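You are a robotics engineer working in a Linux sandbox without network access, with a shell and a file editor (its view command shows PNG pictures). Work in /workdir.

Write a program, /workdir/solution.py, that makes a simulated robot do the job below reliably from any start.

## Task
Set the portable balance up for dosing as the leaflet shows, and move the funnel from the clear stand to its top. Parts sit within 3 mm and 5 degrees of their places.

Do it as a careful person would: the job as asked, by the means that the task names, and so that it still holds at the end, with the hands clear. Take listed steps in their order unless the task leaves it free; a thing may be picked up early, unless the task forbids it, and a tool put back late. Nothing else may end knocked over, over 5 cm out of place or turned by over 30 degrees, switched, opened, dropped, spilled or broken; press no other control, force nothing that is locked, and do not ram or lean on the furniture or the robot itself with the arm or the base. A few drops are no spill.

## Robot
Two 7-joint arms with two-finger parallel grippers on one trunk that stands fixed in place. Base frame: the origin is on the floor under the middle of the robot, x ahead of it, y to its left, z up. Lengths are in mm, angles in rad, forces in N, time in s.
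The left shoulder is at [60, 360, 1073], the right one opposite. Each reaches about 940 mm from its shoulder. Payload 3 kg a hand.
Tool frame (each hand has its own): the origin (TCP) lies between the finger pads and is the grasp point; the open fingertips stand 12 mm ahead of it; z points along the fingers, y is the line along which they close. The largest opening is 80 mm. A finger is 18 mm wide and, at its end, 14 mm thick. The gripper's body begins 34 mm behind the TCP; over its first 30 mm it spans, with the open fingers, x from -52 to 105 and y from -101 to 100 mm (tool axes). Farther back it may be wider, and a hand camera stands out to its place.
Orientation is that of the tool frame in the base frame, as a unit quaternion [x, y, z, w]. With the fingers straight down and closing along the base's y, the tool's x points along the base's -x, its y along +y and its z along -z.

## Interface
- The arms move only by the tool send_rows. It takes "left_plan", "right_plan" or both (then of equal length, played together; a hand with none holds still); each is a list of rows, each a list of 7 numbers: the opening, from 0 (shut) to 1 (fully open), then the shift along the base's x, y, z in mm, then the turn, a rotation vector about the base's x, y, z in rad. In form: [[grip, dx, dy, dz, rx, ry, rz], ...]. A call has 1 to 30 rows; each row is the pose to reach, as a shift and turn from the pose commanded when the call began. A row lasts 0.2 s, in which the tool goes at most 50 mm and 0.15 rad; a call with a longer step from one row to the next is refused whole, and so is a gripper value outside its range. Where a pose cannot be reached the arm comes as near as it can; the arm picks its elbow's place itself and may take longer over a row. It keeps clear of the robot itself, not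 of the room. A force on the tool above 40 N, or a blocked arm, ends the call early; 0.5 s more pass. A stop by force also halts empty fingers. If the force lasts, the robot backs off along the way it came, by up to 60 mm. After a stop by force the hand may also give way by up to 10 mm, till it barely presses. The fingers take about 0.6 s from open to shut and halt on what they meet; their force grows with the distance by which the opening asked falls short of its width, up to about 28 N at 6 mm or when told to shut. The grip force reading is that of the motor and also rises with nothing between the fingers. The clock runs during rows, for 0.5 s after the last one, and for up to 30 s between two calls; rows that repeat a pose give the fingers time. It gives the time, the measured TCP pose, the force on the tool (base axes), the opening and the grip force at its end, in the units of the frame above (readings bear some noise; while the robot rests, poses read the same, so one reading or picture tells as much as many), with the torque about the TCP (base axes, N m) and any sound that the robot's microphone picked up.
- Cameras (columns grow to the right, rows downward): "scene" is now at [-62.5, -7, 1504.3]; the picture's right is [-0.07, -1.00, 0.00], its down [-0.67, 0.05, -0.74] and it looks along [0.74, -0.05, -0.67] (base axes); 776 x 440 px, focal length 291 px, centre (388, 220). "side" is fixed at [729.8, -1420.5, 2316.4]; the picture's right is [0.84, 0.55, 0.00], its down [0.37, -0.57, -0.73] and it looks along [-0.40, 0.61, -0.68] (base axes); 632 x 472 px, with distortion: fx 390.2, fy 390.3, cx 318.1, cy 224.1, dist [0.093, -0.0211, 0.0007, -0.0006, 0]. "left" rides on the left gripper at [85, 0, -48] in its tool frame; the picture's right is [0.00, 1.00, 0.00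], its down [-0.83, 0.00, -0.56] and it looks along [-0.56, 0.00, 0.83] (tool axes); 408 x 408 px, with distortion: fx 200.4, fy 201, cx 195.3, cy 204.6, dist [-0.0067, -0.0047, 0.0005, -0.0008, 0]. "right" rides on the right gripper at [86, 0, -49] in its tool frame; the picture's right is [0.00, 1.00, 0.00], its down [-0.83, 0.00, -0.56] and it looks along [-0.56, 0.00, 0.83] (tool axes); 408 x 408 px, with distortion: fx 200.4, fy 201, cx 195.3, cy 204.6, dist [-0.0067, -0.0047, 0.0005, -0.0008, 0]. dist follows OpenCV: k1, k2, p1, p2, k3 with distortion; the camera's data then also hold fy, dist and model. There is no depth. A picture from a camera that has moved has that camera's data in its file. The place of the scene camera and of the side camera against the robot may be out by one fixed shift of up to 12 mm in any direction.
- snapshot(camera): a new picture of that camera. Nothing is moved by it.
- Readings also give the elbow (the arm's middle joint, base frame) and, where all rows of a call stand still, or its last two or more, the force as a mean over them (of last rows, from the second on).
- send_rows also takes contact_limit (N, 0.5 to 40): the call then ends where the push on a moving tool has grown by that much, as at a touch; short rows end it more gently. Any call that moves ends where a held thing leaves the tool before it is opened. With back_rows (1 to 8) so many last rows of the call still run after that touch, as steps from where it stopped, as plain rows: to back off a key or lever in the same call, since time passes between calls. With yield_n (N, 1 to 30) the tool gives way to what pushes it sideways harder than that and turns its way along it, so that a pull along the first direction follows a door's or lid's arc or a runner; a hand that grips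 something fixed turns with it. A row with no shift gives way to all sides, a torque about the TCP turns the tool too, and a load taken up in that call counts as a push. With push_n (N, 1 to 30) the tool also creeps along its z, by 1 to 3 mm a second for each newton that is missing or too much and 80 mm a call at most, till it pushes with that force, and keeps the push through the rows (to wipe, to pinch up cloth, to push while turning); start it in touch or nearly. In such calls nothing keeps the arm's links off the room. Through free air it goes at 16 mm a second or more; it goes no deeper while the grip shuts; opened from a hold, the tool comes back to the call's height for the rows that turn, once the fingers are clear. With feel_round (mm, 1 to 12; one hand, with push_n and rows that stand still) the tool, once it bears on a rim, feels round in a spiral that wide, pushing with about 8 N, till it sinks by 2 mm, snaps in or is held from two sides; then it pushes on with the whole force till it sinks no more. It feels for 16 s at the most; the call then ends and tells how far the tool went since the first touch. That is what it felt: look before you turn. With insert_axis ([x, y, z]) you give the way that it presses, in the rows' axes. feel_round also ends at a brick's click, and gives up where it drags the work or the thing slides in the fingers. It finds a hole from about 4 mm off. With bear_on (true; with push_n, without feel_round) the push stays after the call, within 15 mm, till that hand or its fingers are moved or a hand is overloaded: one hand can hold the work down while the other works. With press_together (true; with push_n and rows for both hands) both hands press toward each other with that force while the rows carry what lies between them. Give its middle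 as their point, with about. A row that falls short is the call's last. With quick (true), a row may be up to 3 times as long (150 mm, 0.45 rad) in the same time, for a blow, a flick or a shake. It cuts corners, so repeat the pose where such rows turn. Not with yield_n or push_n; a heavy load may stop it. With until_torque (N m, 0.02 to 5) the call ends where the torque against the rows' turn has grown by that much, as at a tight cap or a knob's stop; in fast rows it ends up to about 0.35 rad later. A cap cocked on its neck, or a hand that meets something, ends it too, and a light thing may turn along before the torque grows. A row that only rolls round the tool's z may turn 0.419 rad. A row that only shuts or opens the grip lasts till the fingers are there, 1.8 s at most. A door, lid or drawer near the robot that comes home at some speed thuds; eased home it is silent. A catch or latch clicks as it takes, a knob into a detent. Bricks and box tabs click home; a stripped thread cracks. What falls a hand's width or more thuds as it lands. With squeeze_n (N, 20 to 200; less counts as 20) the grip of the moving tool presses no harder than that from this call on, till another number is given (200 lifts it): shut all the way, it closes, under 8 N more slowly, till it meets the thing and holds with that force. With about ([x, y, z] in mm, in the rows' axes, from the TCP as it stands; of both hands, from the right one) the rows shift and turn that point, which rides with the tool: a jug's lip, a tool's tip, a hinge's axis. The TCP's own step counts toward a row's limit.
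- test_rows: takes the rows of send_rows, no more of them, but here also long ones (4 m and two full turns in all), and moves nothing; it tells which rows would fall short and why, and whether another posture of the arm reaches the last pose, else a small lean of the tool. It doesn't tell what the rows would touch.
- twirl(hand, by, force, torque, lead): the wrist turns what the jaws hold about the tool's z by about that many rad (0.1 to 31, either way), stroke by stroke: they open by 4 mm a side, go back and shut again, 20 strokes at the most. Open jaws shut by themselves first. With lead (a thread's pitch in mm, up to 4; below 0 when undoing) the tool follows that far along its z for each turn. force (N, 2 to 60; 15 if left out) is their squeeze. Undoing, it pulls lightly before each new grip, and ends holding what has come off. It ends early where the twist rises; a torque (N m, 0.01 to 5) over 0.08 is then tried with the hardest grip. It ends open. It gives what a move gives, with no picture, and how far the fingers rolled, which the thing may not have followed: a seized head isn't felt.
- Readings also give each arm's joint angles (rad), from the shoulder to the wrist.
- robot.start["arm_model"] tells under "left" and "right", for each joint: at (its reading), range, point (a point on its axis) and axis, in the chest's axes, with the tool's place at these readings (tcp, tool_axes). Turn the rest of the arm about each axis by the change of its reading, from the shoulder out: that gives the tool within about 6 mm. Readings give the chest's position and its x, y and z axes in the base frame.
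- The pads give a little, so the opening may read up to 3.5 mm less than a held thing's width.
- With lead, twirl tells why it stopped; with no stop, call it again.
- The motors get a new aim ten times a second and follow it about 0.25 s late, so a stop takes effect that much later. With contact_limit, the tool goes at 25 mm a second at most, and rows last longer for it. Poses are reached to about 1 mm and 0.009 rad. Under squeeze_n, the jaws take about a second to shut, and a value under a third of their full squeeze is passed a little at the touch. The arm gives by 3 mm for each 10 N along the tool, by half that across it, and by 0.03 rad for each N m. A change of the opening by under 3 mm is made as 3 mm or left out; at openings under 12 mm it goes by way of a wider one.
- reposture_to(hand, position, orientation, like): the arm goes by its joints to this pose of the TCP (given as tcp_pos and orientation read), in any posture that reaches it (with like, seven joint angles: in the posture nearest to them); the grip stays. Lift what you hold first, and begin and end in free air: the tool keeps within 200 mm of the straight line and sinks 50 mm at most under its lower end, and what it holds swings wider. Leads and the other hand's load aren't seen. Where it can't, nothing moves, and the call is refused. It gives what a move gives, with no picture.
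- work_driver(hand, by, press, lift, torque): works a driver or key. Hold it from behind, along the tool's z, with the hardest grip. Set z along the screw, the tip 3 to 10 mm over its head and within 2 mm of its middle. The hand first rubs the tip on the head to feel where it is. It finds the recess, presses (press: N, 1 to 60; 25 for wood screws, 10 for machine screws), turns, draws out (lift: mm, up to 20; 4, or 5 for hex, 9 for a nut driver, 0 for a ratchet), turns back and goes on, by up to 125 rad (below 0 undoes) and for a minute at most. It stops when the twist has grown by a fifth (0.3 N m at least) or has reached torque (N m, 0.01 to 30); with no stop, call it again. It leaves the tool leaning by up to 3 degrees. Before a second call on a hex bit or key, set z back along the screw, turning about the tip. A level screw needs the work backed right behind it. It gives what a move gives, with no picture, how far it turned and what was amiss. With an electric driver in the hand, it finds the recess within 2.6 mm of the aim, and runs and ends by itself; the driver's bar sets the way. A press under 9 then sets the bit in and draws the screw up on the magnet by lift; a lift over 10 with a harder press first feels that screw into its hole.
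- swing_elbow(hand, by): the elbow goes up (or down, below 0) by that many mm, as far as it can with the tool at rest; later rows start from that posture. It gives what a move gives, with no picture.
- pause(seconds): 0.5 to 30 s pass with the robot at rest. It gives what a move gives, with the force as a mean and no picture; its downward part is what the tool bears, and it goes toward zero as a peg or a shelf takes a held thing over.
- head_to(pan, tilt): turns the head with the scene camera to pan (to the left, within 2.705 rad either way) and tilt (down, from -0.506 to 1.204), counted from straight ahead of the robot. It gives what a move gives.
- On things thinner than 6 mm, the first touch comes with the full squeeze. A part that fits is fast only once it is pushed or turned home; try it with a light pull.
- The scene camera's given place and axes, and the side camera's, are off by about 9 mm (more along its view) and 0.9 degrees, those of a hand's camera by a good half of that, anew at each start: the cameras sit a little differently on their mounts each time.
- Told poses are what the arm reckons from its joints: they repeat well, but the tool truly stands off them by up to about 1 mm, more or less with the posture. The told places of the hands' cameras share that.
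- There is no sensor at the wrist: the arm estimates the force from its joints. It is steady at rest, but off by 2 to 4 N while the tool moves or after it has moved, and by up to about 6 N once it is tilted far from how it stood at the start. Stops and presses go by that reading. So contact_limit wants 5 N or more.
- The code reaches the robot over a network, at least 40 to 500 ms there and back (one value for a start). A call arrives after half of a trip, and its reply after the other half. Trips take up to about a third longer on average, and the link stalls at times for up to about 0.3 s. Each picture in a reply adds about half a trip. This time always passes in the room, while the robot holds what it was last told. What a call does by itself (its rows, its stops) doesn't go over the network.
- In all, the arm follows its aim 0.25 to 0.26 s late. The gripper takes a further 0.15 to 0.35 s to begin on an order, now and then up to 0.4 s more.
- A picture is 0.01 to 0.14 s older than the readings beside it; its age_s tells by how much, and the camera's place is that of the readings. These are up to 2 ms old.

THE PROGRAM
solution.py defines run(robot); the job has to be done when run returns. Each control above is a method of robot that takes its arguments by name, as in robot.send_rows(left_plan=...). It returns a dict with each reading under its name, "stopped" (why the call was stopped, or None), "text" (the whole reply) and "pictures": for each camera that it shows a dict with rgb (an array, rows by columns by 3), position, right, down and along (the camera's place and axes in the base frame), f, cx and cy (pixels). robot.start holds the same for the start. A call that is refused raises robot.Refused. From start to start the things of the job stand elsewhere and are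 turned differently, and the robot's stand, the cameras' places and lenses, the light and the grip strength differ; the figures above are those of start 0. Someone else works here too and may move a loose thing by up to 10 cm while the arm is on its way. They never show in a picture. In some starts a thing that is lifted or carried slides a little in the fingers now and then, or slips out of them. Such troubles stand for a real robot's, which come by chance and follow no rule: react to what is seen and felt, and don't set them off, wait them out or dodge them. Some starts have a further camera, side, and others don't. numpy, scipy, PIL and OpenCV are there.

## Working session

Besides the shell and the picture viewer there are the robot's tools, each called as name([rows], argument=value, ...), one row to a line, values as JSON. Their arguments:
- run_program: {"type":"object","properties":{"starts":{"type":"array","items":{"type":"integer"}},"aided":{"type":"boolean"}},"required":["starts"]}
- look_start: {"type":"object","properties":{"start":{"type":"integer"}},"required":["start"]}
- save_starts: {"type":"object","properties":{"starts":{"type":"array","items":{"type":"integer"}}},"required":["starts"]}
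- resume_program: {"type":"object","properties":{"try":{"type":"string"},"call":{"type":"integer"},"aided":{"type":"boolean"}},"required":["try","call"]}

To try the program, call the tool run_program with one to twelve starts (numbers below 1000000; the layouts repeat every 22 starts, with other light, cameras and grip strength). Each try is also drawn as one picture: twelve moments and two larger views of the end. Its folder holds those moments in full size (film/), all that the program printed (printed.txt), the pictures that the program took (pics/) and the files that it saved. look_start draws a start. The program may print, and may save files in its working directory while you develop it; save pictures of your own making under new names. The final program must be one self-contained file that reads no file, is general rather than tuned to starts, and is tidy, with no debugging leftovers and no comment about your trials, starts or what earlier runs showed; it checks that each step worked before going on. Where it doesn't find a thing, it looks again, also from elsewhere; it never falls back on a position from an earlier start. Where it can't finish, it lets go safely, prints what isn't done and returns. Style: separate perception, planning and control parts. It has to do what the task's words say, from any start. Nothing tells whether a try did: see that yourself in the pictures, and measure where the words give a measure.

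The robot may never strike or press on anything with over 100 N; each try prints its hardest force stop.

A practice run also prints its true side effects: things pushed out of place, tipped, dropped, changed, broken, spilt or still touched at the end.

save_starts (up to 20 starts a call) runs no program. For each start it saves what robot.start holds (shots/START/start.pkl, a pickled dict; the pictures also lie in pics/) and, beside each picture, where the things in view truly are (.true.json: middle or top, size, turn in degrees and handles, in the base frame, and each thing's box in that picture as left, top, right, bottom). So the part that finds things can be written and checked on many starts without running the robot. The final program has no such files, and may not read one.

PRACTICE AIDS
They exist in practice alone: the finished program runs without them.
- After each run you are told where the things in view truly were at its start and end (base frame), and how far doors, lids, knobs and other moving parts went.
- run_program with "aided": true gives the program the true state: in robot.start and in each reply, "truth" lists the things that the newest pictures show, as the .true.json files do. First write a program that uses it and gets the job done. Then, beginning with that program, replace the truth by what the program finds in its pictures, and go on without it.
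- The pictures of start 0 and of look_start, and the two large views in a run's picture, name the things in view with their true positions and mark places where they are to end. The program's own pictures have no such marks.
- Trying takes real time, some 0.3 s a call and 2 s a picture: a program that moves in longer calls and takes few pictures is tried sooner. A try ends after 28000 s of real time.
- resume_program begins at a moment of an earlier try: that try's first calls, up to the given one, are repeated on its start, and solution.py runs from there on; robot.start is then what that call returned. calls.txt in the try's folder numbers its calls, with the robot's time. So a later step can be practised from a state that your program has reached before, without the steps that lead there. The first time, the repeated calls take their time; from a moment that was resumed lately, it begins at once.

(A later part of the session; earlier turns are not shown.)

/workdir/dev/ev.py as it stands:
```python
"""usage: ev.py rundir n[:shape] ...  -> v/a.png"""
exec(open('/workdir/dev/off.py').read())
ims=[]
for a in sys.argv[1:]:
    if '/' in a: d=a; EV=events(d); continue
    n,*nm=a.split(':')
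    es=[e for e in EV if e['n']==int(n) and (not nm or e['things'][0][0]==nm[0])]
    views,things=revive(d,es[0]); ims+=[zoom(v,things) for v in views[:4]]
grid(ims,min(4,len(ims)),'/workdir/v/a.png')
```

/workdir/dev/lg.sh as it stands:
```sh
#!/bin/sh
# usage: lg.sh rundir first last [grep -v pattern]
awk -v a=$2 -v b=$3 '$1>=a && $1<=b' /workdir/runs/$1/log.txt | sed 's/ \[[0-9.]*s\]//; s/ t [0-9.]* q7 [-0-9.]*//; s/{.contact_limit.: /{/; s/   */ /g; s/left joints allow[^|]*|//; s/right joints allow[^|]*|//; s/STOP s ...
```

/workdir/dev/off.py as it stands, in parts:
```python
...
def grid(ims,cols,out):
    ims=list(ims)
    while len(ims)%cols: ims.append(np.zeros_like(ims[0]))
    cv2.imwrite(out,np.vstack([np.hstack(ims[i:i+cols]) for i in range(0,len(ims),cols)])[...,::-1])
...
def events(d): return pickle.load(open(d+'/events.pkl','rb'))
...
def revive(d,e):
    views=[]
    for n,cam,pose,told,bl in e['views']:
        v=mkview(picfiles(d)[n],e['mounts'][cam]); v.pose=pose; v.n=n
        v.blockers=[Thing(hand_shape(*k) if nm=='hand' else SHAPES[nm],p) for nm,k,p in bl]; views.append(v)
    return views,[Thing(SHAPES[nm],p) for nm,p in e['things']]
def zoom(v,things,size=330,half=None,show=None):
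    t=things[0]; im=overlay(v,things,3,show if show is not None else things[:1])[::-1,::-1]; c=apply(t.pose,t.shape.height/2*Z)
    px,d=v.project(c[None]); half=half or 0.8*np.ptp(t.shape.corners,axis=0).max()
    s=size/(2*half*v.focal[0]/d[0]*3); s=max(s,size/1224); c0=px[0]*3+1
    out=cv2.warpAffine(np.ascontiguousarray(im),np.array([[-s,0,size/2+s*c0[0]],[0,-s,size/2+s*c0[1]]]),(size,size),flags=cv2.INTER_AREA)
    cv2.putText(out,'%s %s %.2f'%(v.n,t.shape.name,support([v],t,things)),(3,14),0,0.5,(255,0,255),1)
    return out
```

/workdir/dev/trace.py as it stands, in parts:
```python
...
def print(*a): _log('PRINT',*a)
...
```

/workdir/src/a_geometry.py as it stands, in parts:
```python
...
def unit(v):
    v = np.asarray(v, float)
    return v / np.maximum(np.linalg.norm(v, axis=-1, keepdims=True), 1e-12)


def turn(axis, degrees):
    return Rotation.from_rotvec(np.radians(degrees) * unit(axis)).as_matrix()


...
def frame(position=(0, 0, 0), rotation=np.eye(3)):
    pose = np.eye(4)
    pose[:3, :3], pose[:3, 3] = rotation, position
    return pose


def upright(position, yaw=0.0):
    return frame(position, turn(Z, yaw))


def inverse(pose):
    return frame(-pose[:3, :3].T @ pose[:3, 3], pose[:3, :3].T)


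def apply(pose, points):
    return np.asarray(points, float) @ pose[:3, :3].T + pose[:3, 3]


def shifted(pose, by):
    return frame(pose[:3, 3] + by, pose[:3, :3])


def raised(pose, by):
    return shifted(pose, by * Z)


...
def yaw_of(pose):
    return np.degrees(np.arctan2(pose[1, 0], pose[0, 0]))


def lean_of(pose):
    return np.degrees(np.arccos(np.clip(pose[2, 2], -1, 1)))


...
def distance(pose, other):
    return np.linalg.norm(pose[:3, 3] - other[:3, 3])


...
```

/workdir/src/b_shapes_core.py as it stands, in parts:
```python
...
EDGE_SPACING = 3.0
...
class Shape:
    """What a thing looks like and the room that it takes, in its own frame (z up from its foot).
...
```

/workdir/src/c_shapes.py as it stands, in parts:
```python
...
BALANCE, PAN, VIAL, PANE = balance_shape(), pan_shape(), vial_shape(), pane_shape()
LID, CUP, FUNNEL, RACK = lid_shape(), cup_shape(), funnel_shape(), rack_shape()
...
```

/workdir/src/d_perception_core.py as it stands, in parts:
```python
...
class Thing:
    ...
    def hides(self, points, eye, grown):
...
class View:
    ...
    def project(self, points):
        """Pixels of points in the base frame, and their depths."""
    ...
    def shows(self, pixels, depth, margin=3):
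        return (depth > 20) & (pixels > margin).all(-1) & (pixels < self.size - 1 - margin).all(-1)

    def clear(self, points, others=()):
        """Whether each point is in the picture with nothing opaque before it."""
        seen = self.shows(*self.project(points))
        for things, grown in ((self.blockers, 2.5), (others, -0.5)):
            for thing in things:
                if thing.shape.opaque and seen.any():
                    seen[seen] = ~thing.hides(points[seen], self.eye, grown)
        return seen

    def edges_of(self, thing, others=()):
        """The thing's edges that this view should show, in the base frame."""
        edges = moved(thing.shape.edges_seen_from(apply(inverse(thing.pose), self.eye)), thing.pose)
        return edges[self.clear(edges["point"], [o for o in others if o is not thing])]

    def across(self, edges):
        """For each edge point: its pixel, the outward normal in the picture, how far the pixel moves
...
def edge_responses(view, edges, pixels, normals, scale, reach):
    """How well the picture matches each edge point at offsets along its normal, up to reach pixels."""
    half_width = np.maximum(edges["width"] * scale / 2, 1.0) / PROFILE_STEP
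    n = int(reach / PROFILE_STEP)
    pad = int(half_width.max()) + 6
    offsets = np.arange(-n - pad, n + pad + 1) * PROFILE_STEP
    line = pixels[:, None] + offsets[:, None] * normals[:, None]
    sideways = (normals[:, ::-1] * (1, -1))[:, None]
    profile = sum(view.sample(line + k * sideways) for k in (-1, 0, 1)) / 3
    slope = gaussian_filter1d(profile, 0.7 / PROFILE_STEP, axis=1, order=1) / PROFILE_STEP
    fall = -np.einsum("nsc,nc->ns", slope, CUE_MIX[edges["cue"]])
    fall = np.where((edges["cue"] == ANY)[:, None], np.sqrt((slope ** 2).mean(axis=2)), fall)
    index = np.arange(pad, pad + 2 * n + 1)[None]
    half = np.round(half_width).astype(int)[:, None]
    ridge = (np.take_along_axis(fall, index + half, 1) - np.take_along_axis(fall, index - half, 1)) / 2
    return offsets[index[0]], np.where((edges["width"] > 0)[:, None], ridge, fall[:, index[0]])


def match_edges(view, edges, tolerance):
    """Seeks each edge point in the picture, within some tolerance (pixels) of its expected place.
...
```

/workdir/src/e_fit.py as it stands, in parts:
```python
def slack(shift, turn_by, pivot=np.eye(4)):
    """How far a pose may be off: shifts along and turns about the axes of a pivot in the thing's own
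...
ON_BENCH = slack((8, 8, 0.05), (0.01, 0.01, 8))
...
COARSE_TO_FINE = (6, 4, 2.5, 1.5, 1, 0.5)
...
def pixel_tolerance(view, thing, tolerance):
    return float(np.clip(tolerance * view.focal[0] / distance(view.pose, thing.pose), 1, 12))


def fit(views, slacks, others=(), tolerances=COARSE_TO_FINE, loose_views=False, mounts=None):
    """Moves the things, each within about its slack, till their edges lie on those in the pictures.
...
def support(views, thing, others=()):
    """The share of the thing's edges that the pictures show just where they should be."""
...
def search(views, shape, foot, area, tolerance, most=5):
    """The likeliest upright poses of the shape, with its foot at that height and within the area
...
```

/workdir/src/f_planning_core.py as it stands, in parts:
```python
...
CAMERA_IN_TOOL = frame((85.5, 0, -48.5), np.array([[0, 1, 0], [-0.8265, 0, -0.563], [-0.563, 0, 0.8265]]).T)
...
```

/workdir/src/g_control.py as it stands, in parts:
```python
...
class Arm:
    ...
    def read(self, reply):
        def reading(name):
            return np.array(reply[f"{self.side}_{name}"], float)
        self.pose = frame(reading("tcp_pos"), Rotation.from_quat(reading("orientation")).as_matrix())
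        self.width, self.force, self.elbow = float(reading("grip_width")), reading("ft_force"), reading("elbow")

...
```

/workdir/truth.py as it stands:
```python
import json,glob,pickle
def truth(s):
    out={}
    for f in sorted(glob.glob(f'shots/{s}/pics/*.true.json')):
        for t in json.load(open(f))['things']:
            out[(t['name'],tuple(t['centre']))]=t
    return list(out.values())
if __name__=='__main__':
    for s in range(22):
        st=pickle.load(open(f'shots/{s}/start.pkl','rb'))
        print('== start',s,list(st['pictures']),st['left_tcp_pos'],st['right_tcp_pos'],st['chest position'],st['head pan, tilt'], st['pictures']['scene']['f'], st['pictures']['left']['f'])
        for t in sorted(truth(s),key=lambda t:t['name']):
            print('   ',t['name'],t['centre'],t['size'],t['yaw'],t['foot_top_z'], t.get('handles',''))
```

View /workdir/runs/019_start1/film.png

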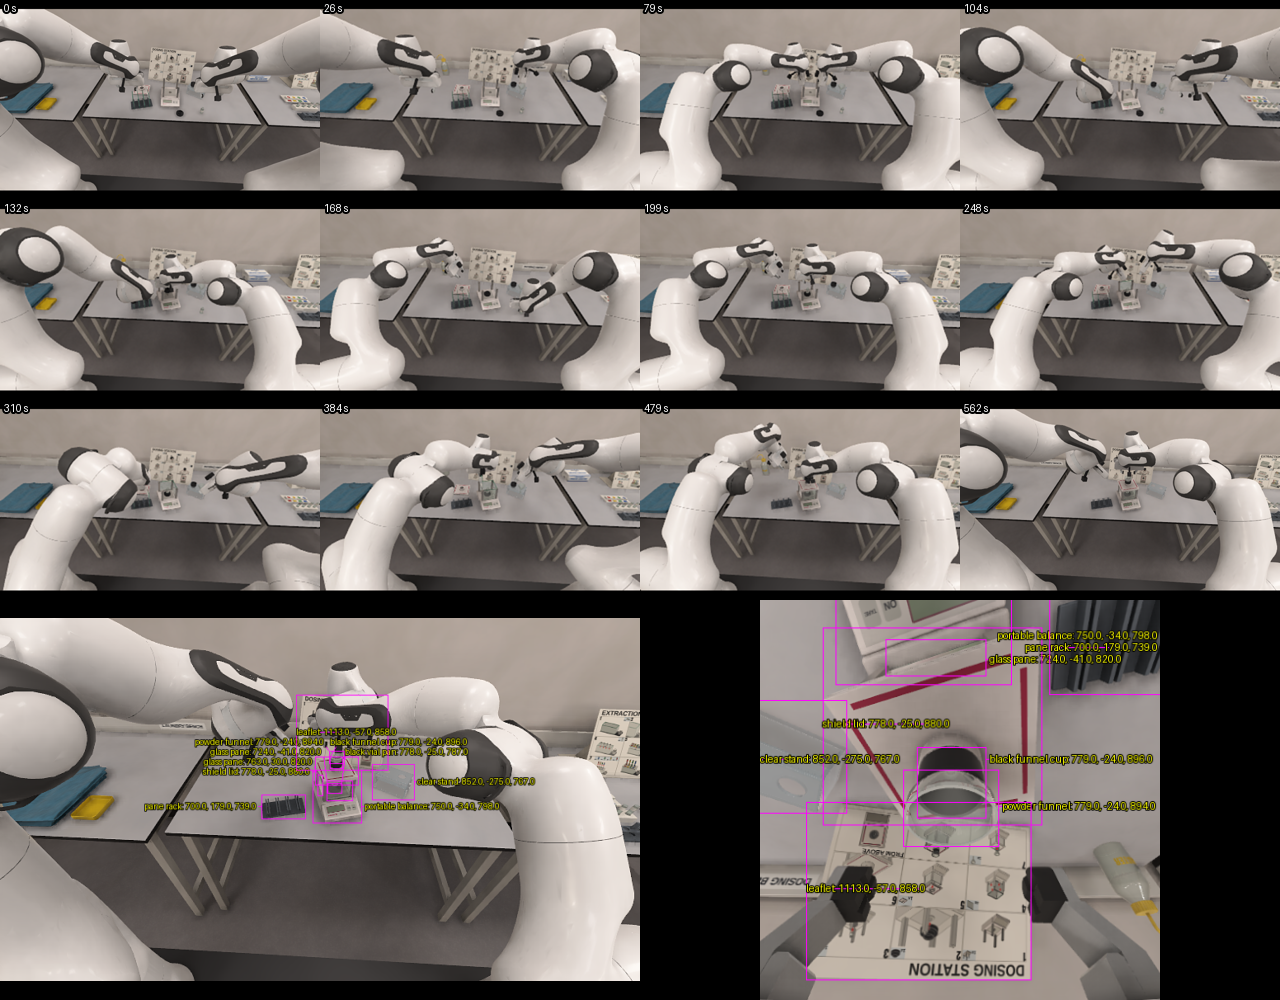

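```bash
cd /workdir && dev/lg.sh 019_start1 300 350 'TEXT\|is_seen bal\|rows r [23] '; echo; dev/lg.sh 019_start2 50 83 'TEXT\|is_seen bal\|rows r [23] '; echo;  dev/lg.sh 019_start2 113 151 'TEXT\|is_seen bal\|rows r [23] ' | grep 'seen\|held\|STOP\|g0'; echo; dev/lg.sh 019_start2 355 357
```

```text
300 is_seen cup True (777.3 -24.5 875.2 y16.0 l1.5) 0.78 0.66 err [-2.2 0.3 0.2] yaw -119.0 tilt 0
300 measure_seated the cup in the lid's collar [0.9 1.5] [ 1. 0.8 -0.2 0.2 -1.4 0. ]
300 choose_transfer the funnel in the cup right cost 0.2 grasp [-0.6 0. 90.4] pick [ 0. 10. -0.] spare 65 place [ 0.9 11.4 0.6] spare 52
300 plan_view [ 638.5 142.2 1056.9] [-50. 33.7 0. ]
301 rows l 11 [-170.1 -9.3 36.8] g80 -> [ 638.2 142.8 1056.3] f [-2.2 1.9 -2.5] w 80.0
302 rows r 8 [ 57.3 -281.2 -55.5] g72 -> [ 833.4 -306.9 911.1] f [ 2. -2. 0.7] w 72.1
303 is_seen funnel True (833.4 -304.3 749.7 y-0.0 l0.0) 0.63 err [-1.6 0.7 0.7] yaw -120.0 tilt 0
304 rows r 6 [ -0.3 3.3 -46. ] g72 -> [ 832.8 -303.9 865.1] f [ 2.6 -3. 1. ] w 72.1
305 is_seen funnel True (833.1 -304.5 749.7 y0.0 l0.0) 0.26 err [-1.9 0.5 0.7] yaw -120.0 tilt 0
310 rows r 9 [ 0. 0. -25.] g72 {7.0} -> [ 833.2 -304.5 839.8] f [ 2.7 -2.5 1.7] w 72.1
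311 is_seen funnel True (830.0 -305.9 749.7 y-0.0 l0.0) 0.25 err [-5. -0.9 0.7] yaw -120.0 tilt 0
313 rows r 9 [ 0. 0. 30.] g0 {12.0} -> [ 832.9 -304.3 870.6] f [ 0.8 1.4 -0.7] w 54.6
314 rows r 8 [ 0. 0. 117.2] g0 -> [ 832.9 -304.5 987.5] f [ 0.4 -1.8 -1.1] w 54.6
315 rows r 12 [-53.8 280.2 44.1] g0 -> [ 779. -24.4 1032. ] f [ 2.6 -3.1 0.8] w 54.6
318 is_seen funnel True (779.7 -23.1 941.6 y1.1 l1.5) 0.28 0.23 err [-3.3 -0.6 2.5] yaw -119.0 tilt 1
318 is_seen cup True (777.4 -24.2 875.4 y16.0 l1.5) 0.81 0.62 err [-2.1 0.5 0.4] yaw -119.0 tilt 0
318 measure_held funnel True off seat [ 3.9 1.8 96. 0.1 0.1 -0. ]
319 rows r 6 [ -1.9 -0.1 -18.5] g0 {12.0} -> [ 776.9 -24.3 1012.8] f [ 2.6 -1.7 0.1] w 54.6
322 is_seen funnel True (775.9 -24.2 921.6 y1.1 l0.7) 0.25 0.12 err [-3.9 -0.7 1.6] yaw -119.0 tilt 1
322 is_seen cup True (777.5 -24.1 875.5 y16.0 l1.5) 0.72 0.61 err [-2. 0.6 0.5] yaw -119.0 tilt 0
322 measure_held funnel True off seat [-0.5 0.5 76.1 0.1 1.7 -0. ]
326 is_seen funnel True (781.5 -23.4 923.6 y1.1 l3.5) 0.24 0.21 err [-2.3 -0. 1.6] yaw -119.0 tilt 3
326 is_seen cup True (777.2 -24.2 875.6 y16.0 l1.5) 0.73 0.59 err [-2.3 0.6 0.6] yaw -119.0 tilt 0
326 measure_held funnel True off seat [ 5.4 1.2 77.9 0.2 -2.1 0. ]
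327 rows r 4 [-0.3 0.8 -0.4] g0 {12.0} -> [ 776.8 -24.4 1013.7] f [ 2.9 -2.3 -0.1] w 54.6
332 is_seen funnel True (776.8 -23.4 921.8 y1.1 l0.9) 0.22 0.20 err [-3.2 -0.1 0.8] yaw -119.0 tilt 2
332 is_seen cup True (777.5 -24.2 875.6 y16.0 l1.5) 0.73 0.62 err [-2. 0.6 0.6] yaw -119.0 tilt 0
332 measure_held funnel True off seat [ 0.5 1.3 76.2 0.4 1.3 -0. ]
338 is_seen funnel True (779.9 -24.1 924.2 y1.1 l3.5) 0.22 0.18 err [-1.9 -0.5 2.1] yaw -119.0 tilt 3
338 is_seen cup True (777.2 -24.3 875.6 y16.0 l1.5) 0.70 0.59 err [-2.3 0.5 0.6] yaw -119.0 tilt 0
338 measure_held funnel True off seat [ 3.8 0.6 78.5 -0.1 -2.1 -0. ]
343 rows r 11 [ 0. 0. -13.] g0 {7.0} -> [ 776.5 -24.9 1000. ] f [ 1.5 -1.2 0. ] w 54.6
344 rows r 24 [ 0. 0. -64.3] g0 {10} -> [776.7 -25. 940.3] f [-0.1 -0.8 8.5] w 54.6
346 rows r 13 [ 0. 0. 50.] g72 {12.0} -> [775.9 -25.3 984.9] f [ 1.9 0. -0.8] w 71.6
346 TROUBLE the right arm met something
346 PRINT Trying again, as the right arm met something.
348 is_seen funnel True (872.6 7.7 749.7 y0.0 l0.0) 0.24 err [ 93.6 31.7 -98.3] yaw -119.0 tilt 0
348 seek funnel True (872.6 7.7 749.7 y-0.0 l0.0)
348 TROUBLE the funnel or its place is out of reach
348 PRINT Stopped: the funnel or its place is out of reach

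52 rows r 8 [ 0. 0. -20.5] g52 {7.0} -> [ 733.6 -240.8 753.7] f [-1.6 0.1 1.5] w 52.2
53 is_seen pan True (732.6 -241.0 725.6 y-30.0 l0.0) 0.56 err [-0.4 -1. 0.6] yaw -108.0 tilt 0
55 rows r 9 [ 0. 0. 30.] g0 {12.0} -> [ 733.5 -241.2 783.2] f [-1.7 0.6 1.1] w 32.5
56 rows r 10 [ 0. 0. 142.5] g0 -> [ 733.2 -240.9 926.2] f [ 0.1 -0.8 0.2] w 32.5
57 rows r 9 [ 42.2 208.3 -0.2] g0 -> [775.2 -32.3 925.5] f [-0.6 1.1 -0.2] w 32.5
58 rows r 20 [ 0. 0. -89.] g0 {12.0} -> [775.9 -33.3 836.8] f [-0.5 -0.4 1.8] w 32.5
60 is_seen pan True (776.1 -33.3 809.1 y-74.1 l1.3) 0.73 0.47 err [ 0. -1.1 1.1] yaw -152.0 tilt 0
60 measure_held pan True off seat [ 1. 0.3 34.5 0.1 -1.3 0. ]
61 rows r 6 [ -0.2 -0.3 -19.3] g0 {12.0} -> [775.5 -32.6 817.5] f [-1.8 -0.7 -1. ] w 32.5
63 is_seen pan True (775.8 -33.7 788.7 y-74.2 l0.2) 0.66 0.59 err [ 0.9 -2.7 -0.3] yaw -152.0 tilt 1
63 measure_held pan True off seat [ 1.4 -0.2 14.1 -0.1 0.1 0. ]
69 is_seen pan True (774.8 -31.7 790.2 y-74.2 l0.2) 0.65 0.61 err [ 0.8 -2.7 0.2] yaw -152.0 tilt 1
69 measure_held pan True off seat [-0.9 -0.6 15.7 -0.1 0.1 0. ]
75 is_seen pan True (774.9 -31.5 788.8 y-74.2 l0.3) 0.66 0.57 err [ 0.9 -2.6 -0.2] yaw -152.0 tilt 1
75 measure_held pan True off seat [-0.9 -0.6 14.2 -0.1 0.2 0. ]
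81 is_seen pan True (774.8 -32.8 789.1 y-74.2 l0.1) 0.65 0.60 err [ 0.8 -2.8 0.1] yaw -152.0 tilt 1
81 measure_held pan True off seat [ 0.2 -0.9 14.6 -0. 0. 0. ]
83 rows r 11 [ 0. 0. -13.] g0 {7.0} -> [775.6 -32.2 809.3] f [0.3 0.4 0.5] w 32.5 STOP 10 (right hand): the force on the tool changed by as much as was asked; the command

113 rows r 8 [ 0. 0. 107.7] g0 -> [775.4 -31.5 925.8] f [0. 0.6 1.9] w 32.5
114 rows r 9 [ -44.1 -210. -0.2] g0 -> [ 731.3 -241.1 926.1] f [1. 0.5 0.1] w 32.0
115 rows r 30 [ 0. 0. -142.1] g0 {7.0} -> [ 731.5 -241.2 783.6] f [-0.3 0.4 1. ] w 32.0
116 rows r 7 [ 0. 0. -29.4] g0 {7.0} -> [ 731.6 -241.1 760. ] f [-1.3 1.5 0.5] w 32.0 STOP 7 (right hand): the force on the tool changed by as much as was asked; the comm
121 is_seen pan True (730.1 -241.1 725.6 y0.0 l0.0) 0.83 err [ 0.1 -0.1 0.6] yaw -105.0 tilt 0
124 is_seen pan True (730.2 -241.2 725.6 y-30.0 l0.0) 0.84 err [ 0.2 -0.2 0.6] yaw -105.0 tilt 0
126 is_seen pan True (730.3 -241.1 725.6 y-30.0 l0.0) 0.66 err [ 0.3 -0.1 0.6] yaw -105.0 tilt 0
132 is_seen pan True (730.3 -241.3 725.6 y-30.0 l0.0) 0.55 err [ 0.3 -0.3 0.6] yaw -105.0 tilt 0
134 rows r 9 [ 0. 0. 30.] g0 {12.0} -> [ 730.2 -241. 784. ] f [-1.6 0.2 1.6] w 32.5
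135 rows r 10 [ 0. 0. 141.8] g0 -> [ 730.7 -241.2 926.1] f [-1.7 1.3 -0.9] w 32.0
136 rows r 9 [ 44.8 208.8 -0.4] g0 -> [775.6 -31.8 925.2] f [1.3 1.4 0.2] w 32.0
137 rows r 20 [ 0. 0. -89.] g0 {12.0} -> [775.1 -32.1 836.1] f [-0.7 0.9 -1.3] w 32.0
139 is_seen pan True (775.3 -33.1 802.8 y-74.1 l1.0) 0.69 0.63 err [ 0.3 -0.9 0.8] yaw -149.0 tilt 0
139 measure_held pan True off seat [ 0.7 -0.4 28.3 -0.1 -1. 0. ]
140 rows r 5 [ -0. 0.1 -13.9] g0 {12.0} -> [775.5 -32.2 822.1] f [-1. 0. 0.] w 32.0
144 is_seen pan True (776.2 -33.8 788.8 y-74.1 l0.3) 0.63 0.57 err [ 0.2 -2.7 -0.2] yaw -149.0 tilt 1
144 measure_held pan True off seat [ 1.6 0.1 14.3 0.2 -0.3 0. ]
150 is_seen pan True (775.6 -31.9 790.3 y-74.1 l0.4) 0.64 0.61 err [ 0.5 -2. 0.3] yaw -149.0 tilt 1
150 measure_held pan True off seat [-0.2 0. 15.7 0.3 0.2 0. ]
151 rows r 11 [ 0. 0. -13.] g0 {7.0} -> [775.6 -31.2 814.6] f [-1.3 -0.4 2.8] w 32.0 STOP 11 (right hand): the force on the tool changed by as much as was asked; the comm

355 rows l 2 [-0.4 -0.1 0.4] g0 {12.0} -> [773.2 -32.4 907.1] f [ 0.5 -2. -1.1] w 48.2
357 is_seen lid True (775.4 -32.5 876.7 y105.5 l0.1) 0.73 0.55 err [ 0.4 -1.4 0.2] yaw -74.0 tilt 0
357 is_seen balance False (774.9 -32.8 725.5 y15.6 l0.0) 0.05 0.50 err [-1. -1.9 0.5] yaw -74.0 tilt 0
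357 measure_held lid False off seat [ 0.2 -0.6 11.2 0.1 0. -0.1]
357 TROUBLE the lid is not in the hand as it should be
357 PRINT Trying again, as the lid is not in the hand as it should be.
```

```bash
cd /workdir && W=330 dev/lg.sh 019_start1 344 346; python3 dev/ev.py runs/019_start2 60:pan 69:pan runs/019_start1 305:funnel 311:funnel 322:funnel
```

```text
344 rows r 24 [ 0. 0. -64.3] g0 {10} -> [776.7 -25. 940.3] f [-0.1 -0.8 8.5] w 54.6
345 rows r 3 [0. 0. 0.] g72 -> [776.6 -25. 940.3] f [1.7 0.4 1.5] w 71.6
346 rows r 13 [ 0. 0. 50.] g72 {12.0} -> [775.9 -25.3 984.9] f [ 1.9 0. -0.8] w 71.6
346 TROUBLE the right arm met something
346 PRINT Trying again, as the right arm met something.
```

View /workdir/v/a.png

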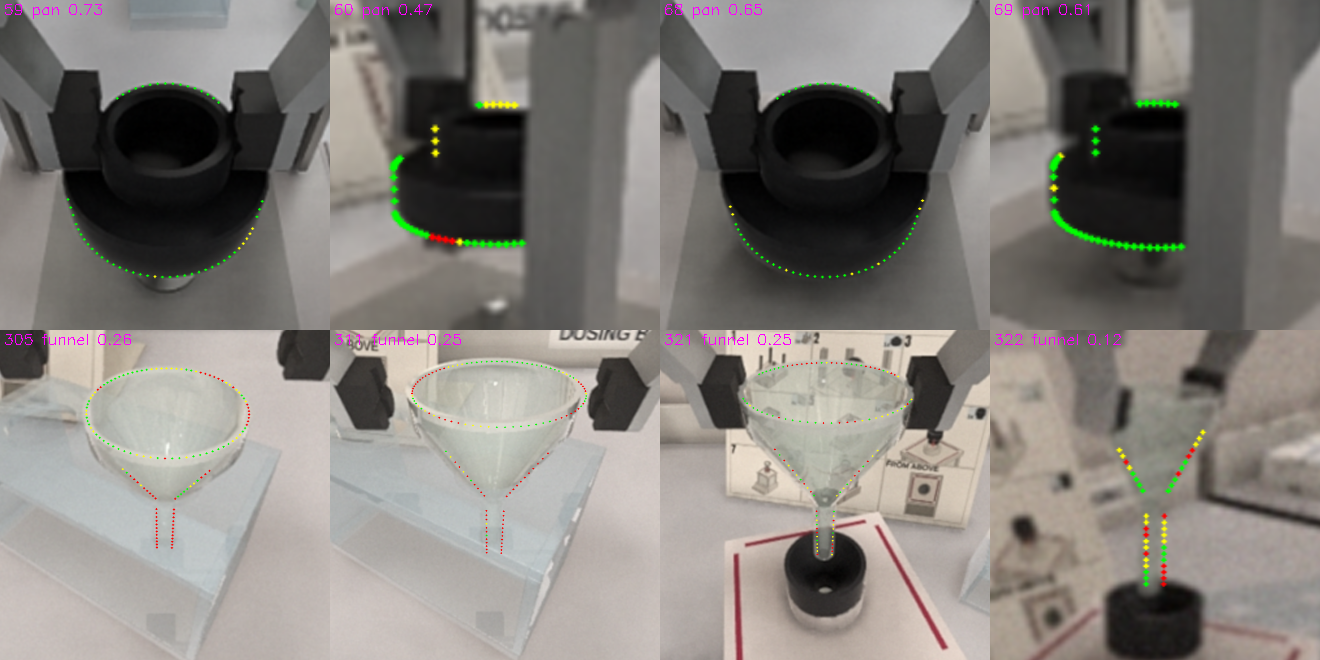

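```bash
cd /workdir && cat > dev/evraw.py <<'EOF'
"""usage: evraw.py [size] rundir n[:shape] ...  -> v/a.png  (no overlay, contrast stretched)"""
exec(open('/workdir/dev/off.py').read())
ims=[]
for a in sys.argv[1:]:
    if '/' in a: d=a; EV=events(d); continue
    n,*nm=a.split(':')
    es=[e for e in EV if e['n']==int(n) and (not nm or e['things'][0][0]==nm[0])]
    views,things=revive(d,es[0]); ims+=[zoom(v,things,330,0.62*things[0].shape.height,[]) for v in views[:4]]
grid(ims,min(4,len(ims)),'/workdir/v/a.png')
EOF
for s in 3 4; do grep 'is_seen vial\|is_seen funnel' runs/019_start$s/log.txt | awk '{printf "%s:%s ",$1,$3}'; echo; done; python3 dev/evraw.py runs/019_start3 78:vial 83:vial 91:vial 98:vial runs/019_start4 80:vial 85:vial 2>&1 | tail -1
```

```text
26:funnel 26:vial 76:vial 78:vial 81:vial 88:vial 92:vial 98:vial 298:funnel 300:funnel 306:funnel 313:funnel 316:funnel 320:funnel 326:funnel 
26:funnel 26:vial 78:vial 80:vial 86:vial 93:vial 99:vial 105:vial 111:vial 323:funnel 325:funnel 329:funnel 336:funnel 342:funnel 348:funnel 
IndexError: list index out of range
```

```bash
cd /workdir && python3 dev/evraw.py runs/019_start3 76:vial 78:vial 81:vial 92:vial 98:vial runs/019_start4 86:vial 105:vial 111:vial
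```

```text
(no output)
```

View /workdir/v/a.png

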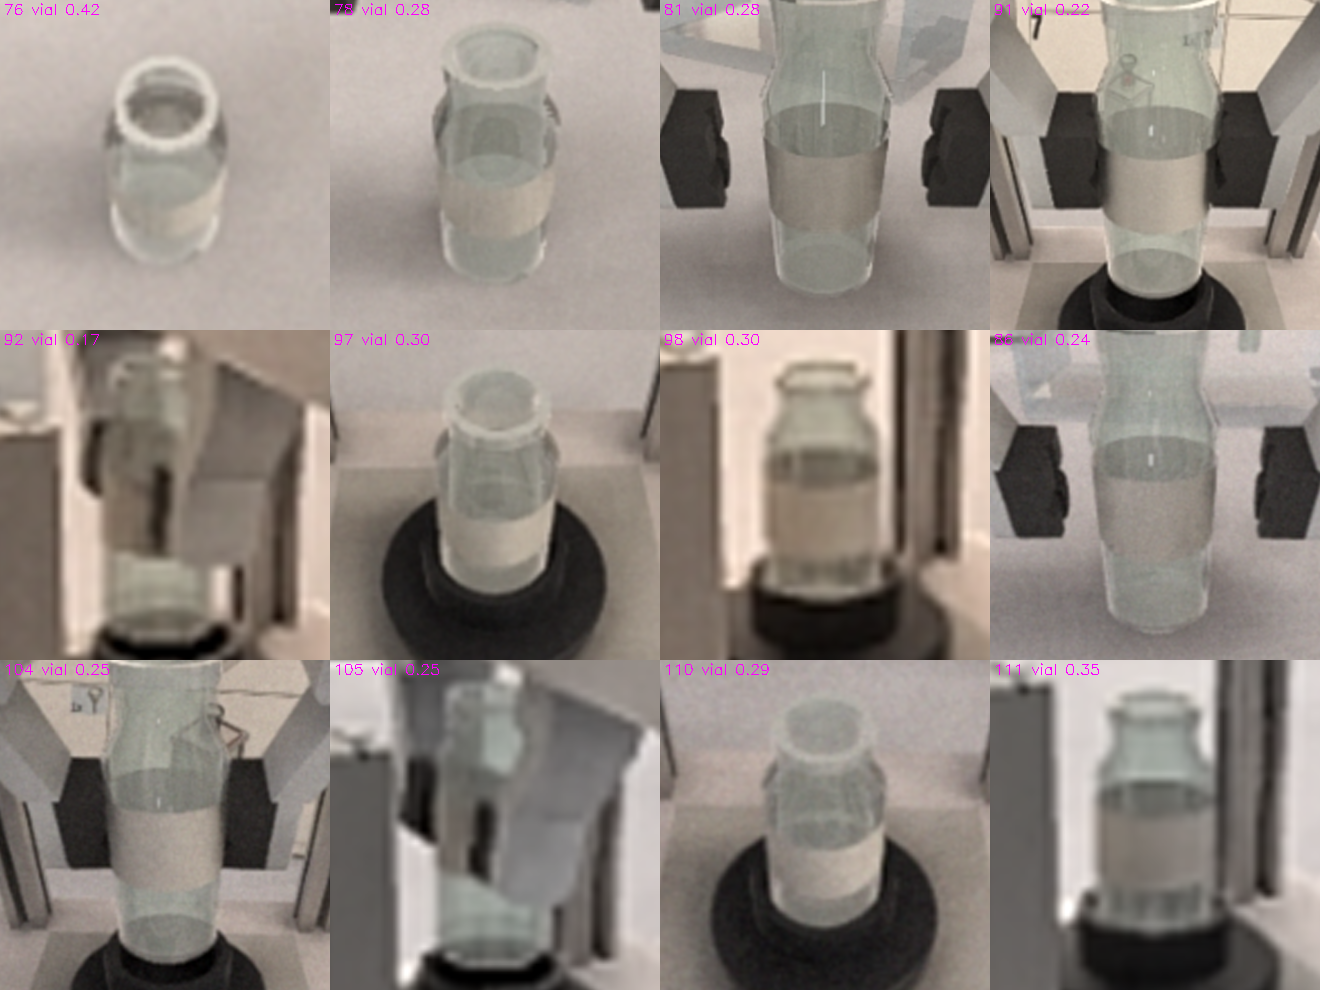

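```bash
cd /workdir && python3 dev/evraw.py runs/019_start3 298:funnel 300:funnel 306:funnel 320:funnel 326:funnel runs/019_start4 329:funnel 336:funnel 348:funnel
```

```text
(no output)
```

View /workdir/v/a.png

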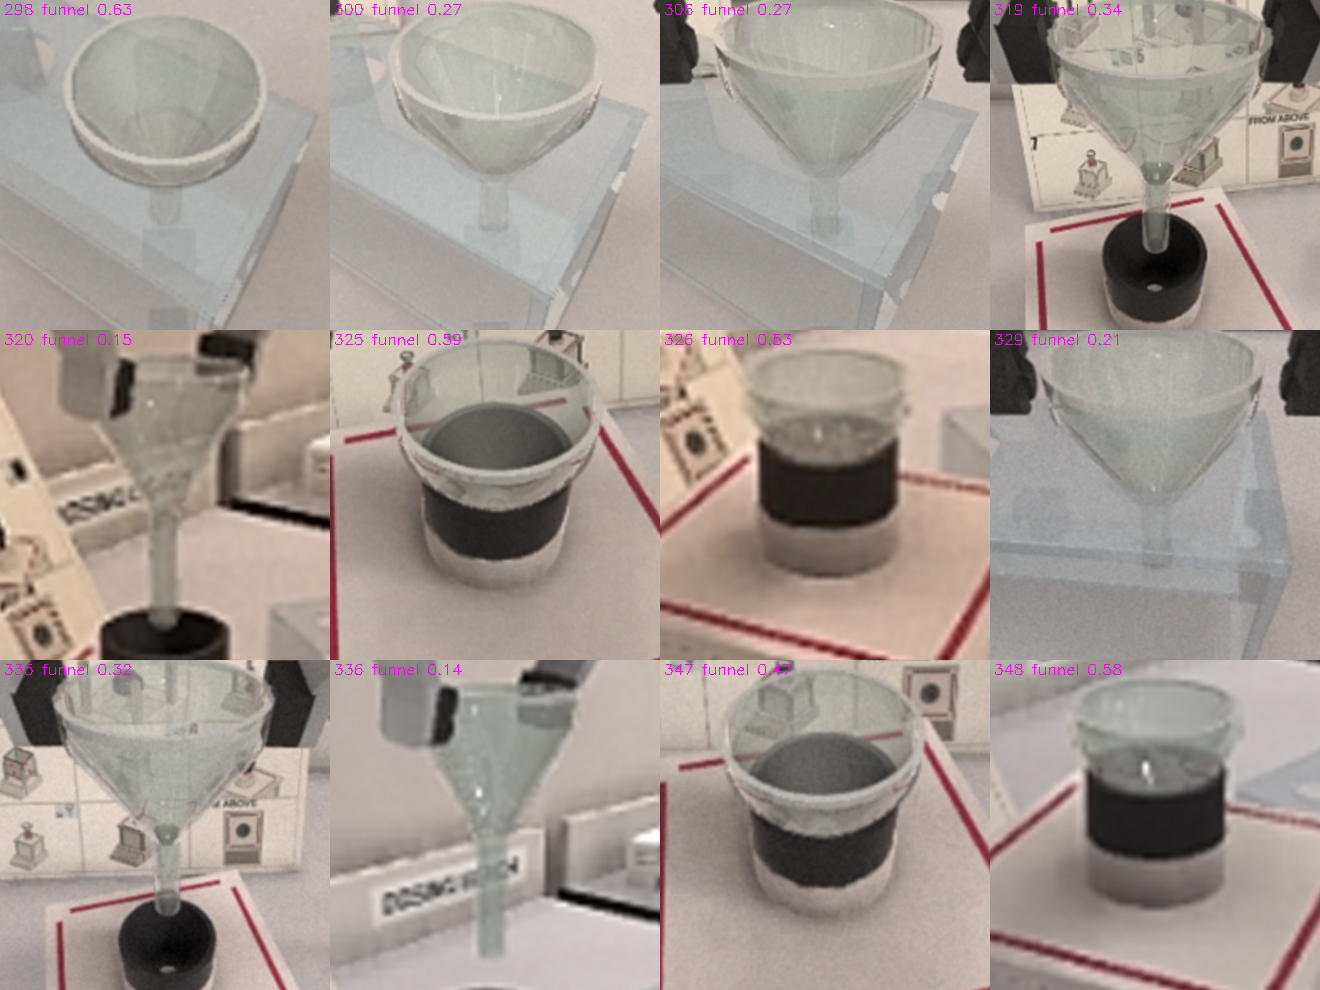

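```bash
cd /workdir && cat > dev/bench.py <<'EOF'
"""Offline test bench on logged is_seen events with truth."""
exec(open('/workdir/dev/off.py').read())
import re
def cases(dirs,names):
    out=[]
    for d in dirs:
        EV=events(d); L=open(d+'/log.txt').read().split('\n'); S=[(i,l) for i,l in enumerate(L) if l.split(' ')[1:2]==['is_seen']]
        assert len(S)==len(EV)
        last={}
        for e,(i,l) in zip(EV,S):
            nm=e['things'][0][0]
            m=re.search(r'err \[([^\]]*)\] yaw (\S+) tilt (\S+)',l)
            if nm not in names or not m or nm=='rack': continue
            err=np.array(m.group(1).split(),float)
            if np.linalg.norm(err)>8: continue
            nxt=[x for x in L[i+1:i+4] if x.split(' ')[0]==str(e['n']) and 'measure_' in x]
            stage='survey' if len(e['views'])>4 else 'pick' if len(e['views'])==1 else 'two' if not nxt else ('held' if 'held' in nxt[0] else 'seated') if nxt[0].split()[2]==nm or nm in nxt[0].split()[2:5] else 'holder'
            views,things=revive(d,e)
            for v in views: v.pose=v.told@e['mounts'][v.camera]
            t=things[0]; c=apply(t.pose,(-30,0,73) if t.shape is BALANCE else t.shape.height/2*Z)-err
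            if stage=='pick':
                dist=np.linalg.norm((views[0].told@inverse(CAMERA_IN_TOOL))[:3,3]-t.position)-t.shape.height
                stage='pick'+('A' if dist>48 else 'B' if dist>8 else 'C')
            true=upright(c-t.shape.height/2*Z,yaw_of(t.pose)) if t.shape is not BALANCE else t.pose
            out.append(dict(d=d,n=e['n'],stage=stage,name=nm,views=views,true=raised(true,0.6),others=[o for o in things[1:] if o.shape.name!=nm or nm=='pane']))
    return out
def evaluate(C,shape,false=True):
    rng=np.random.default_rng(0); R={}
    for c in C:
        sl=ON_BENCH if c['stage'][:4] in('pick','surv') else slack(3,1,frame(shape.height*0.8*Z))
        t=Thing(shape,shifted(c['true'],rng.normal(0,1.5,3)*(1,1,0 if sl is ON_BENCH else 1)))
        fit(c['views'],{t:sl},c['others'],COARSE_TO_FINE[1:],len(c['views'])==2); c['fit']=t
        e=apply(t.pose,shape.height/2*Z)-apply(c['true'],shape.height/2*Z); fs=0
        if false:
            for a in (70,250):
                f=Thing(shape,shifted(c['true'],turn(Z,a+c['n'])@(45*X) if c['stage'][-1]!='C' else turn(Z,a+c['n'])@(16*X))); fit(c['views'],{f:sl},c['others'],COARSE_TO_FINE[1:]); fs=max(fs,support(c['views'],f,c['others']) if distance(f.pose,t.pose)>5 else 0)
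        R.setdefault(c['stage'],[]).append([*e,lean_of(t.pose),support(c['views'],t,c['others']),fs])
    for k in sorted(R):
        r=np.array(R[k]); print('%-7s n%-3d err %s sd %s lean %.1f sup %.2f min %.2f false %.2f max %.2f'%(k,len(r),r[:,:3].mean(0).round(1),r[:,:3].std(0).round(1),r[:,3].mean(),r[:,4].mean(),r[:,4].min(),r[:,5].mean(),r[:,5].max()))
def groups(C,shape,parts):
    """mean offset (mm) and response of each edge group at the fitted poses"""
    for name,(edges,walls) in parts.items():
        g=Shape('g',shape.solids,edges,walls,opaque=shape.opaque,period=0); R={}
        for c in C:
            for i,v in enumerate(c['views']):
                t=Thing(g,c['fit'].pose); e=v.edges_of(t,c['others'])
                if len(e)<3: continue
                px=pixel_tolerance(v,t,1.2); f,w,gr=match_edges(v,e,px); ok=np.isfinite(f)
                k=c['stage']+('' if len(c['views'])!=2 else str(i)); mm=f/np.linalg.norm(gr,axis=1); w=w/np.minimum(v.across(e)[3],1)
                R.setdefault(k,[]).append([np.nansum(mm*w),w[ok].sum(),np.nansum(w*np.exp(-(f/pixel_tolerance(v,t,.7))**2)),len(e)])
        print('%-9s'%name,*['%s %+.1f/%.2f'%(k,(s:=np.sum(R[k],0))[0]/max(s[1],1e-6),s[2]/s[3]) for k in sorted(R)])
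RUNS=['runs/019_start%d'%s for s in (1,2,3,4)]
EOF
cat > dev/t1.py <<'EOF'
exec(open('/workdir/dev/bench.py').read())
for shape in (VIAL,FUNNEL,PAN):
    print(shape.name); C=cases(RUNS,[shape.name]); evaluate(C,shape)
EOF
time python3 dev/t1.py
python3 - <<'EOF'
p='/workdir/src/d_perception_core.py'; s=open(p).read()
s=s.replace('''    slope = gaussian_filter1d''','''    linked = ((np.linalg.norm(np.diff(edges["point"], axis=0), axis=1) < 1.5 * EDGE_SPACING)
              & ((normals[1:] * normals[:-1]).sum(axis=1) > 0.9))
    for _ in range(3):
        evened = np.diff(profile, axis=0) * linked[:, None, None] / 3
        profile[:-1] += evened
        profile[1:] -= evened
    slope = gaussian_filter1d''')
s=s.replace('''        """Whether each point is in the picture with nothing opaque before it."""
        seen = self.shows(*self.project(points))
        for things, grown in ((self.blockers, 2.5), (others, -0.5)):
            for thing in things:
                if thing.shape.opaque and seen.any():
                    seen[seen] = ~thing.hides(points[seen], self.eye, grown)''','''        """Whether each point is in the picture, with nothing opaque before it and no finger just behind it."""
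        seen = self.shows(*self.project(points))
        behind = points + 40 * unit(points - self.eye)
        for things, ends, grown in ((self.blockers, behind, 2.5), (others, points, -0.5)):
            for thing in things:
                if thing.shape.opaque and seen.any():
                    seen[seen] = ~thing.hides(ends[seen], self.eye, grown)''')
open(p,'w').write(s)
EOF
python3 dev/t1.py
```

```text
vial
held    n9   err [-0.7 -0.9 -0. ] sd [0.8 0.9 0.9] lean 0.2 sup 0.29 min 0.22 false 0.16 max 0.21
pickA   n4   err [-1.  -0.7  0. ] sd [1.1 0.6 0. ] lean 0.0 sup 0.45 min 0.42 false 0.01 max 0.03
pickB   n4   err [ 0.1 -0.6  0. ] sd [1.3 0.6 0. ] lean 0.0 sup 0.25 min 0.21 false 0.05 max 0.08
pickC   n4   err [-0.  -0.5  0. ] sd [0.8 0.6 0. ] lean 0.0 sup 0.22 min 0.18 false 0.09 max 0.13
seated  n4   err [-1.4 -0.4  1. ] sd [1.2 0.7 0.6] lean 0.3 sup 0.35 min 0.32 false 0.11 max 0.16
survey  n4   err [-1.  -1.3 -0. ] sd [1.7 0.4 0. ] lean 0.0 sup 0.45 min 0.43 false 0.03 max 0.04
funnel
held    n10  err [-2.2  0.4  1.6] sd [1.6 0.5 1. ] lean 1.1 sup 0.28 min 0.22 false 0.11 max 0.14
pickA   n3   err [-1.  -0.2  0. ] sd [0.7 0.9 0. ] lean 0.0 sup 0.56 min 0.52 false 0.06 max 0.07
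pickB   n3   err [-0.7 -0.2  0. ] sd [0.7 0.9 0. ] lean 0.0 sup 0.25 min 0.22 false 0.09 max 0.13
pickC   n3   err [-2.3 -0.5 -0. ] sd [2.3 0.5 0. ] lean 0.0 sup 0.21 min 0.12 false 0.11 max 0.12
seated  n2   err [-0.1 -0.3  0.9] sd [1.  0.2 0.9] lean 0.9 sup 0.58 min 0.55 false 0.17 max 0.19
survey  n4   err [-0.7 -1.3 -0. ] sd [0.9 0.7 0. ] lean 0.0 sup 0.60 min 0.54 false 0.07 max 0.09
pan
held    n28  err [ 0.3 -1.5 -0.2] sd [1.2 1.  0.9] lean 0.4 sup 0.73 min 0.68 false 0.14 max 0.20
holder  n9   err [-0.3 -0.7  0. ] sd [1.  0.7 0.8] lean 0.2 sup 0.73 min 0.64 false 0.12 max 0.13
pickA   n6   err [-0.4 -0.4 -0. ] sd [0.8 0.6 0. ] lean 0.0 sup 0.82 min 0.76 false 0.06 max 0.08
pickB   n5   err [-0.3 -0.4  0. ] sd [0.6 0.5 0. ] lean 0.0 sup 0.62 min 0.44 false 0.07 max 0.09
pickC   n5   err [-0.3 -0.4  0. ] sd [0.4 0.4 0. ] lean 0.0 sup 0.53 min 0.43 false 0.16 max 0.17
seated  n4   err [-0.4 -0.8  0. ] sd [1.8 0.7 1.2] lean 0.5 sup 0.72 min 0.70 false 0.14 max 0.14
survey  n12  err [-0.7 -1.   0. ] sd [1.1 0.4 0. ] lean 0.0 sup 0.86 min 0.81 false 0.08 max 0.11
vial
held    n9   err [-0.6 -0.8 -0.2] sd [0.9 0.9 0.9] lean 0.3 sup 0.30 min 0.19 false 0.17 max 0.22
pickA   n4   err [-1.  -0.6  0. ] sd [1.1 0.6 0. ] lean 0.0 sup 0.45 min 0.43 false 0.01 max 0.02
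pickB   n4   err [ 0.1 -0.6  0. ] sd [1.3 0.6 0. ] lean 0.0 sup 0.26 min 0.20 false 0.04 max 0.08
pickC   n4   err [-0.2 -0.4  0. ] sd [1.  0.6 0. ] lean 0.0 sup 0.21 min 0.17 false 0.08 max 0.14
seated  n4   err [-1.4 -0.4  1.1] sd [1.2 0.7 0.6] lean 0.4 sup 0.38 min 0.35 false 0.12 max 0.16
survey  n4   err [-0.9 -1.3 -0. ] sd [1.7 0.4 0. ] lean 0.0 sup 0.46 min 0.44 false 0.03 max 0.04
funnel
held    n10  err [-2.5  0.2  1.8] sd [2.1 1.1 1. ] lean 1.3 sup 0.24 min 0.16 false 0.12 max 0.19
pickA   n3   err [-1.  -0.2  0. ] sd [0.7 0.9 0. ] lean 0.0 sup 0.56 min 0.53 false 0.07 max 0.08
pickB   n3   err [-0.7 -0.1  0. ] sd [0.7 1.  0. ] lean 0.0 sup 0.26 min 0.24 false 0.08 max 0.12
pickC   n3   err [-2.2  0.4 -0. ] sd [2.1 0.2 0. ] lean 0.0 sup 0.19 min 0.08 false 0.05 max 0.10
seated  n2   err [ 0.6 -0.9  0.3] sd [1.4 0.3 1.3] lean 1.1 sup 0.62 min 0.57 false 0.15 max 0.18
survey  n4   err [-0.7 -1.3 -0. ] sd [0.9 0.7 0. ] lean 0.0 sup 0.60 min 0.54 false 0.08 max 0.10
pan
held    n28  err [ 0.3 -1.5 -0.2] sd [1.2 1.  0.9] lean 0.4 sup 0.75 min 0.72 false 0.16 max 0.23
holder  n9   err [-0.4 -0.7  0.1] sd [1.  0.7 0.9] lean 0.2 sup 0.75 min 0.66 false 0.13 max 0.14
pickA   n6   err [-0.4 -0.4 -0. ] sd [0.8 0.6 0. ] lean 0.0 sup 0.82 min 0.77 false 0.06 max 0.07
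pickB   n5   err [-0.3 -0.4  0. ] sd [0.6 0.5 0. ] lean 0.0 sup 0.63 min 0.44 false 0.06 max 0.07
pickC   n5   err [-0.3 -0.5  0. ] sd [0.5 0.4 0. ] lean 0.0 sup 0.55 min 0.42 false 0.15 max 0.16
seated  n4   err [-0.4 -0.8  0.1] sd [1.8 0.7 1.2] lean 0.5 sup 0.74 min 0.72 false 0.16 max 0.18
survey  n12  err [-0.7 -1.   0. ] sd [1.1 0.4 0. ] lean 0.0 sup 0.87 min 0.81 false 0.07 max 0.09
real	0m19.688s
user	0m19.094s
sys	0m0.685s
```

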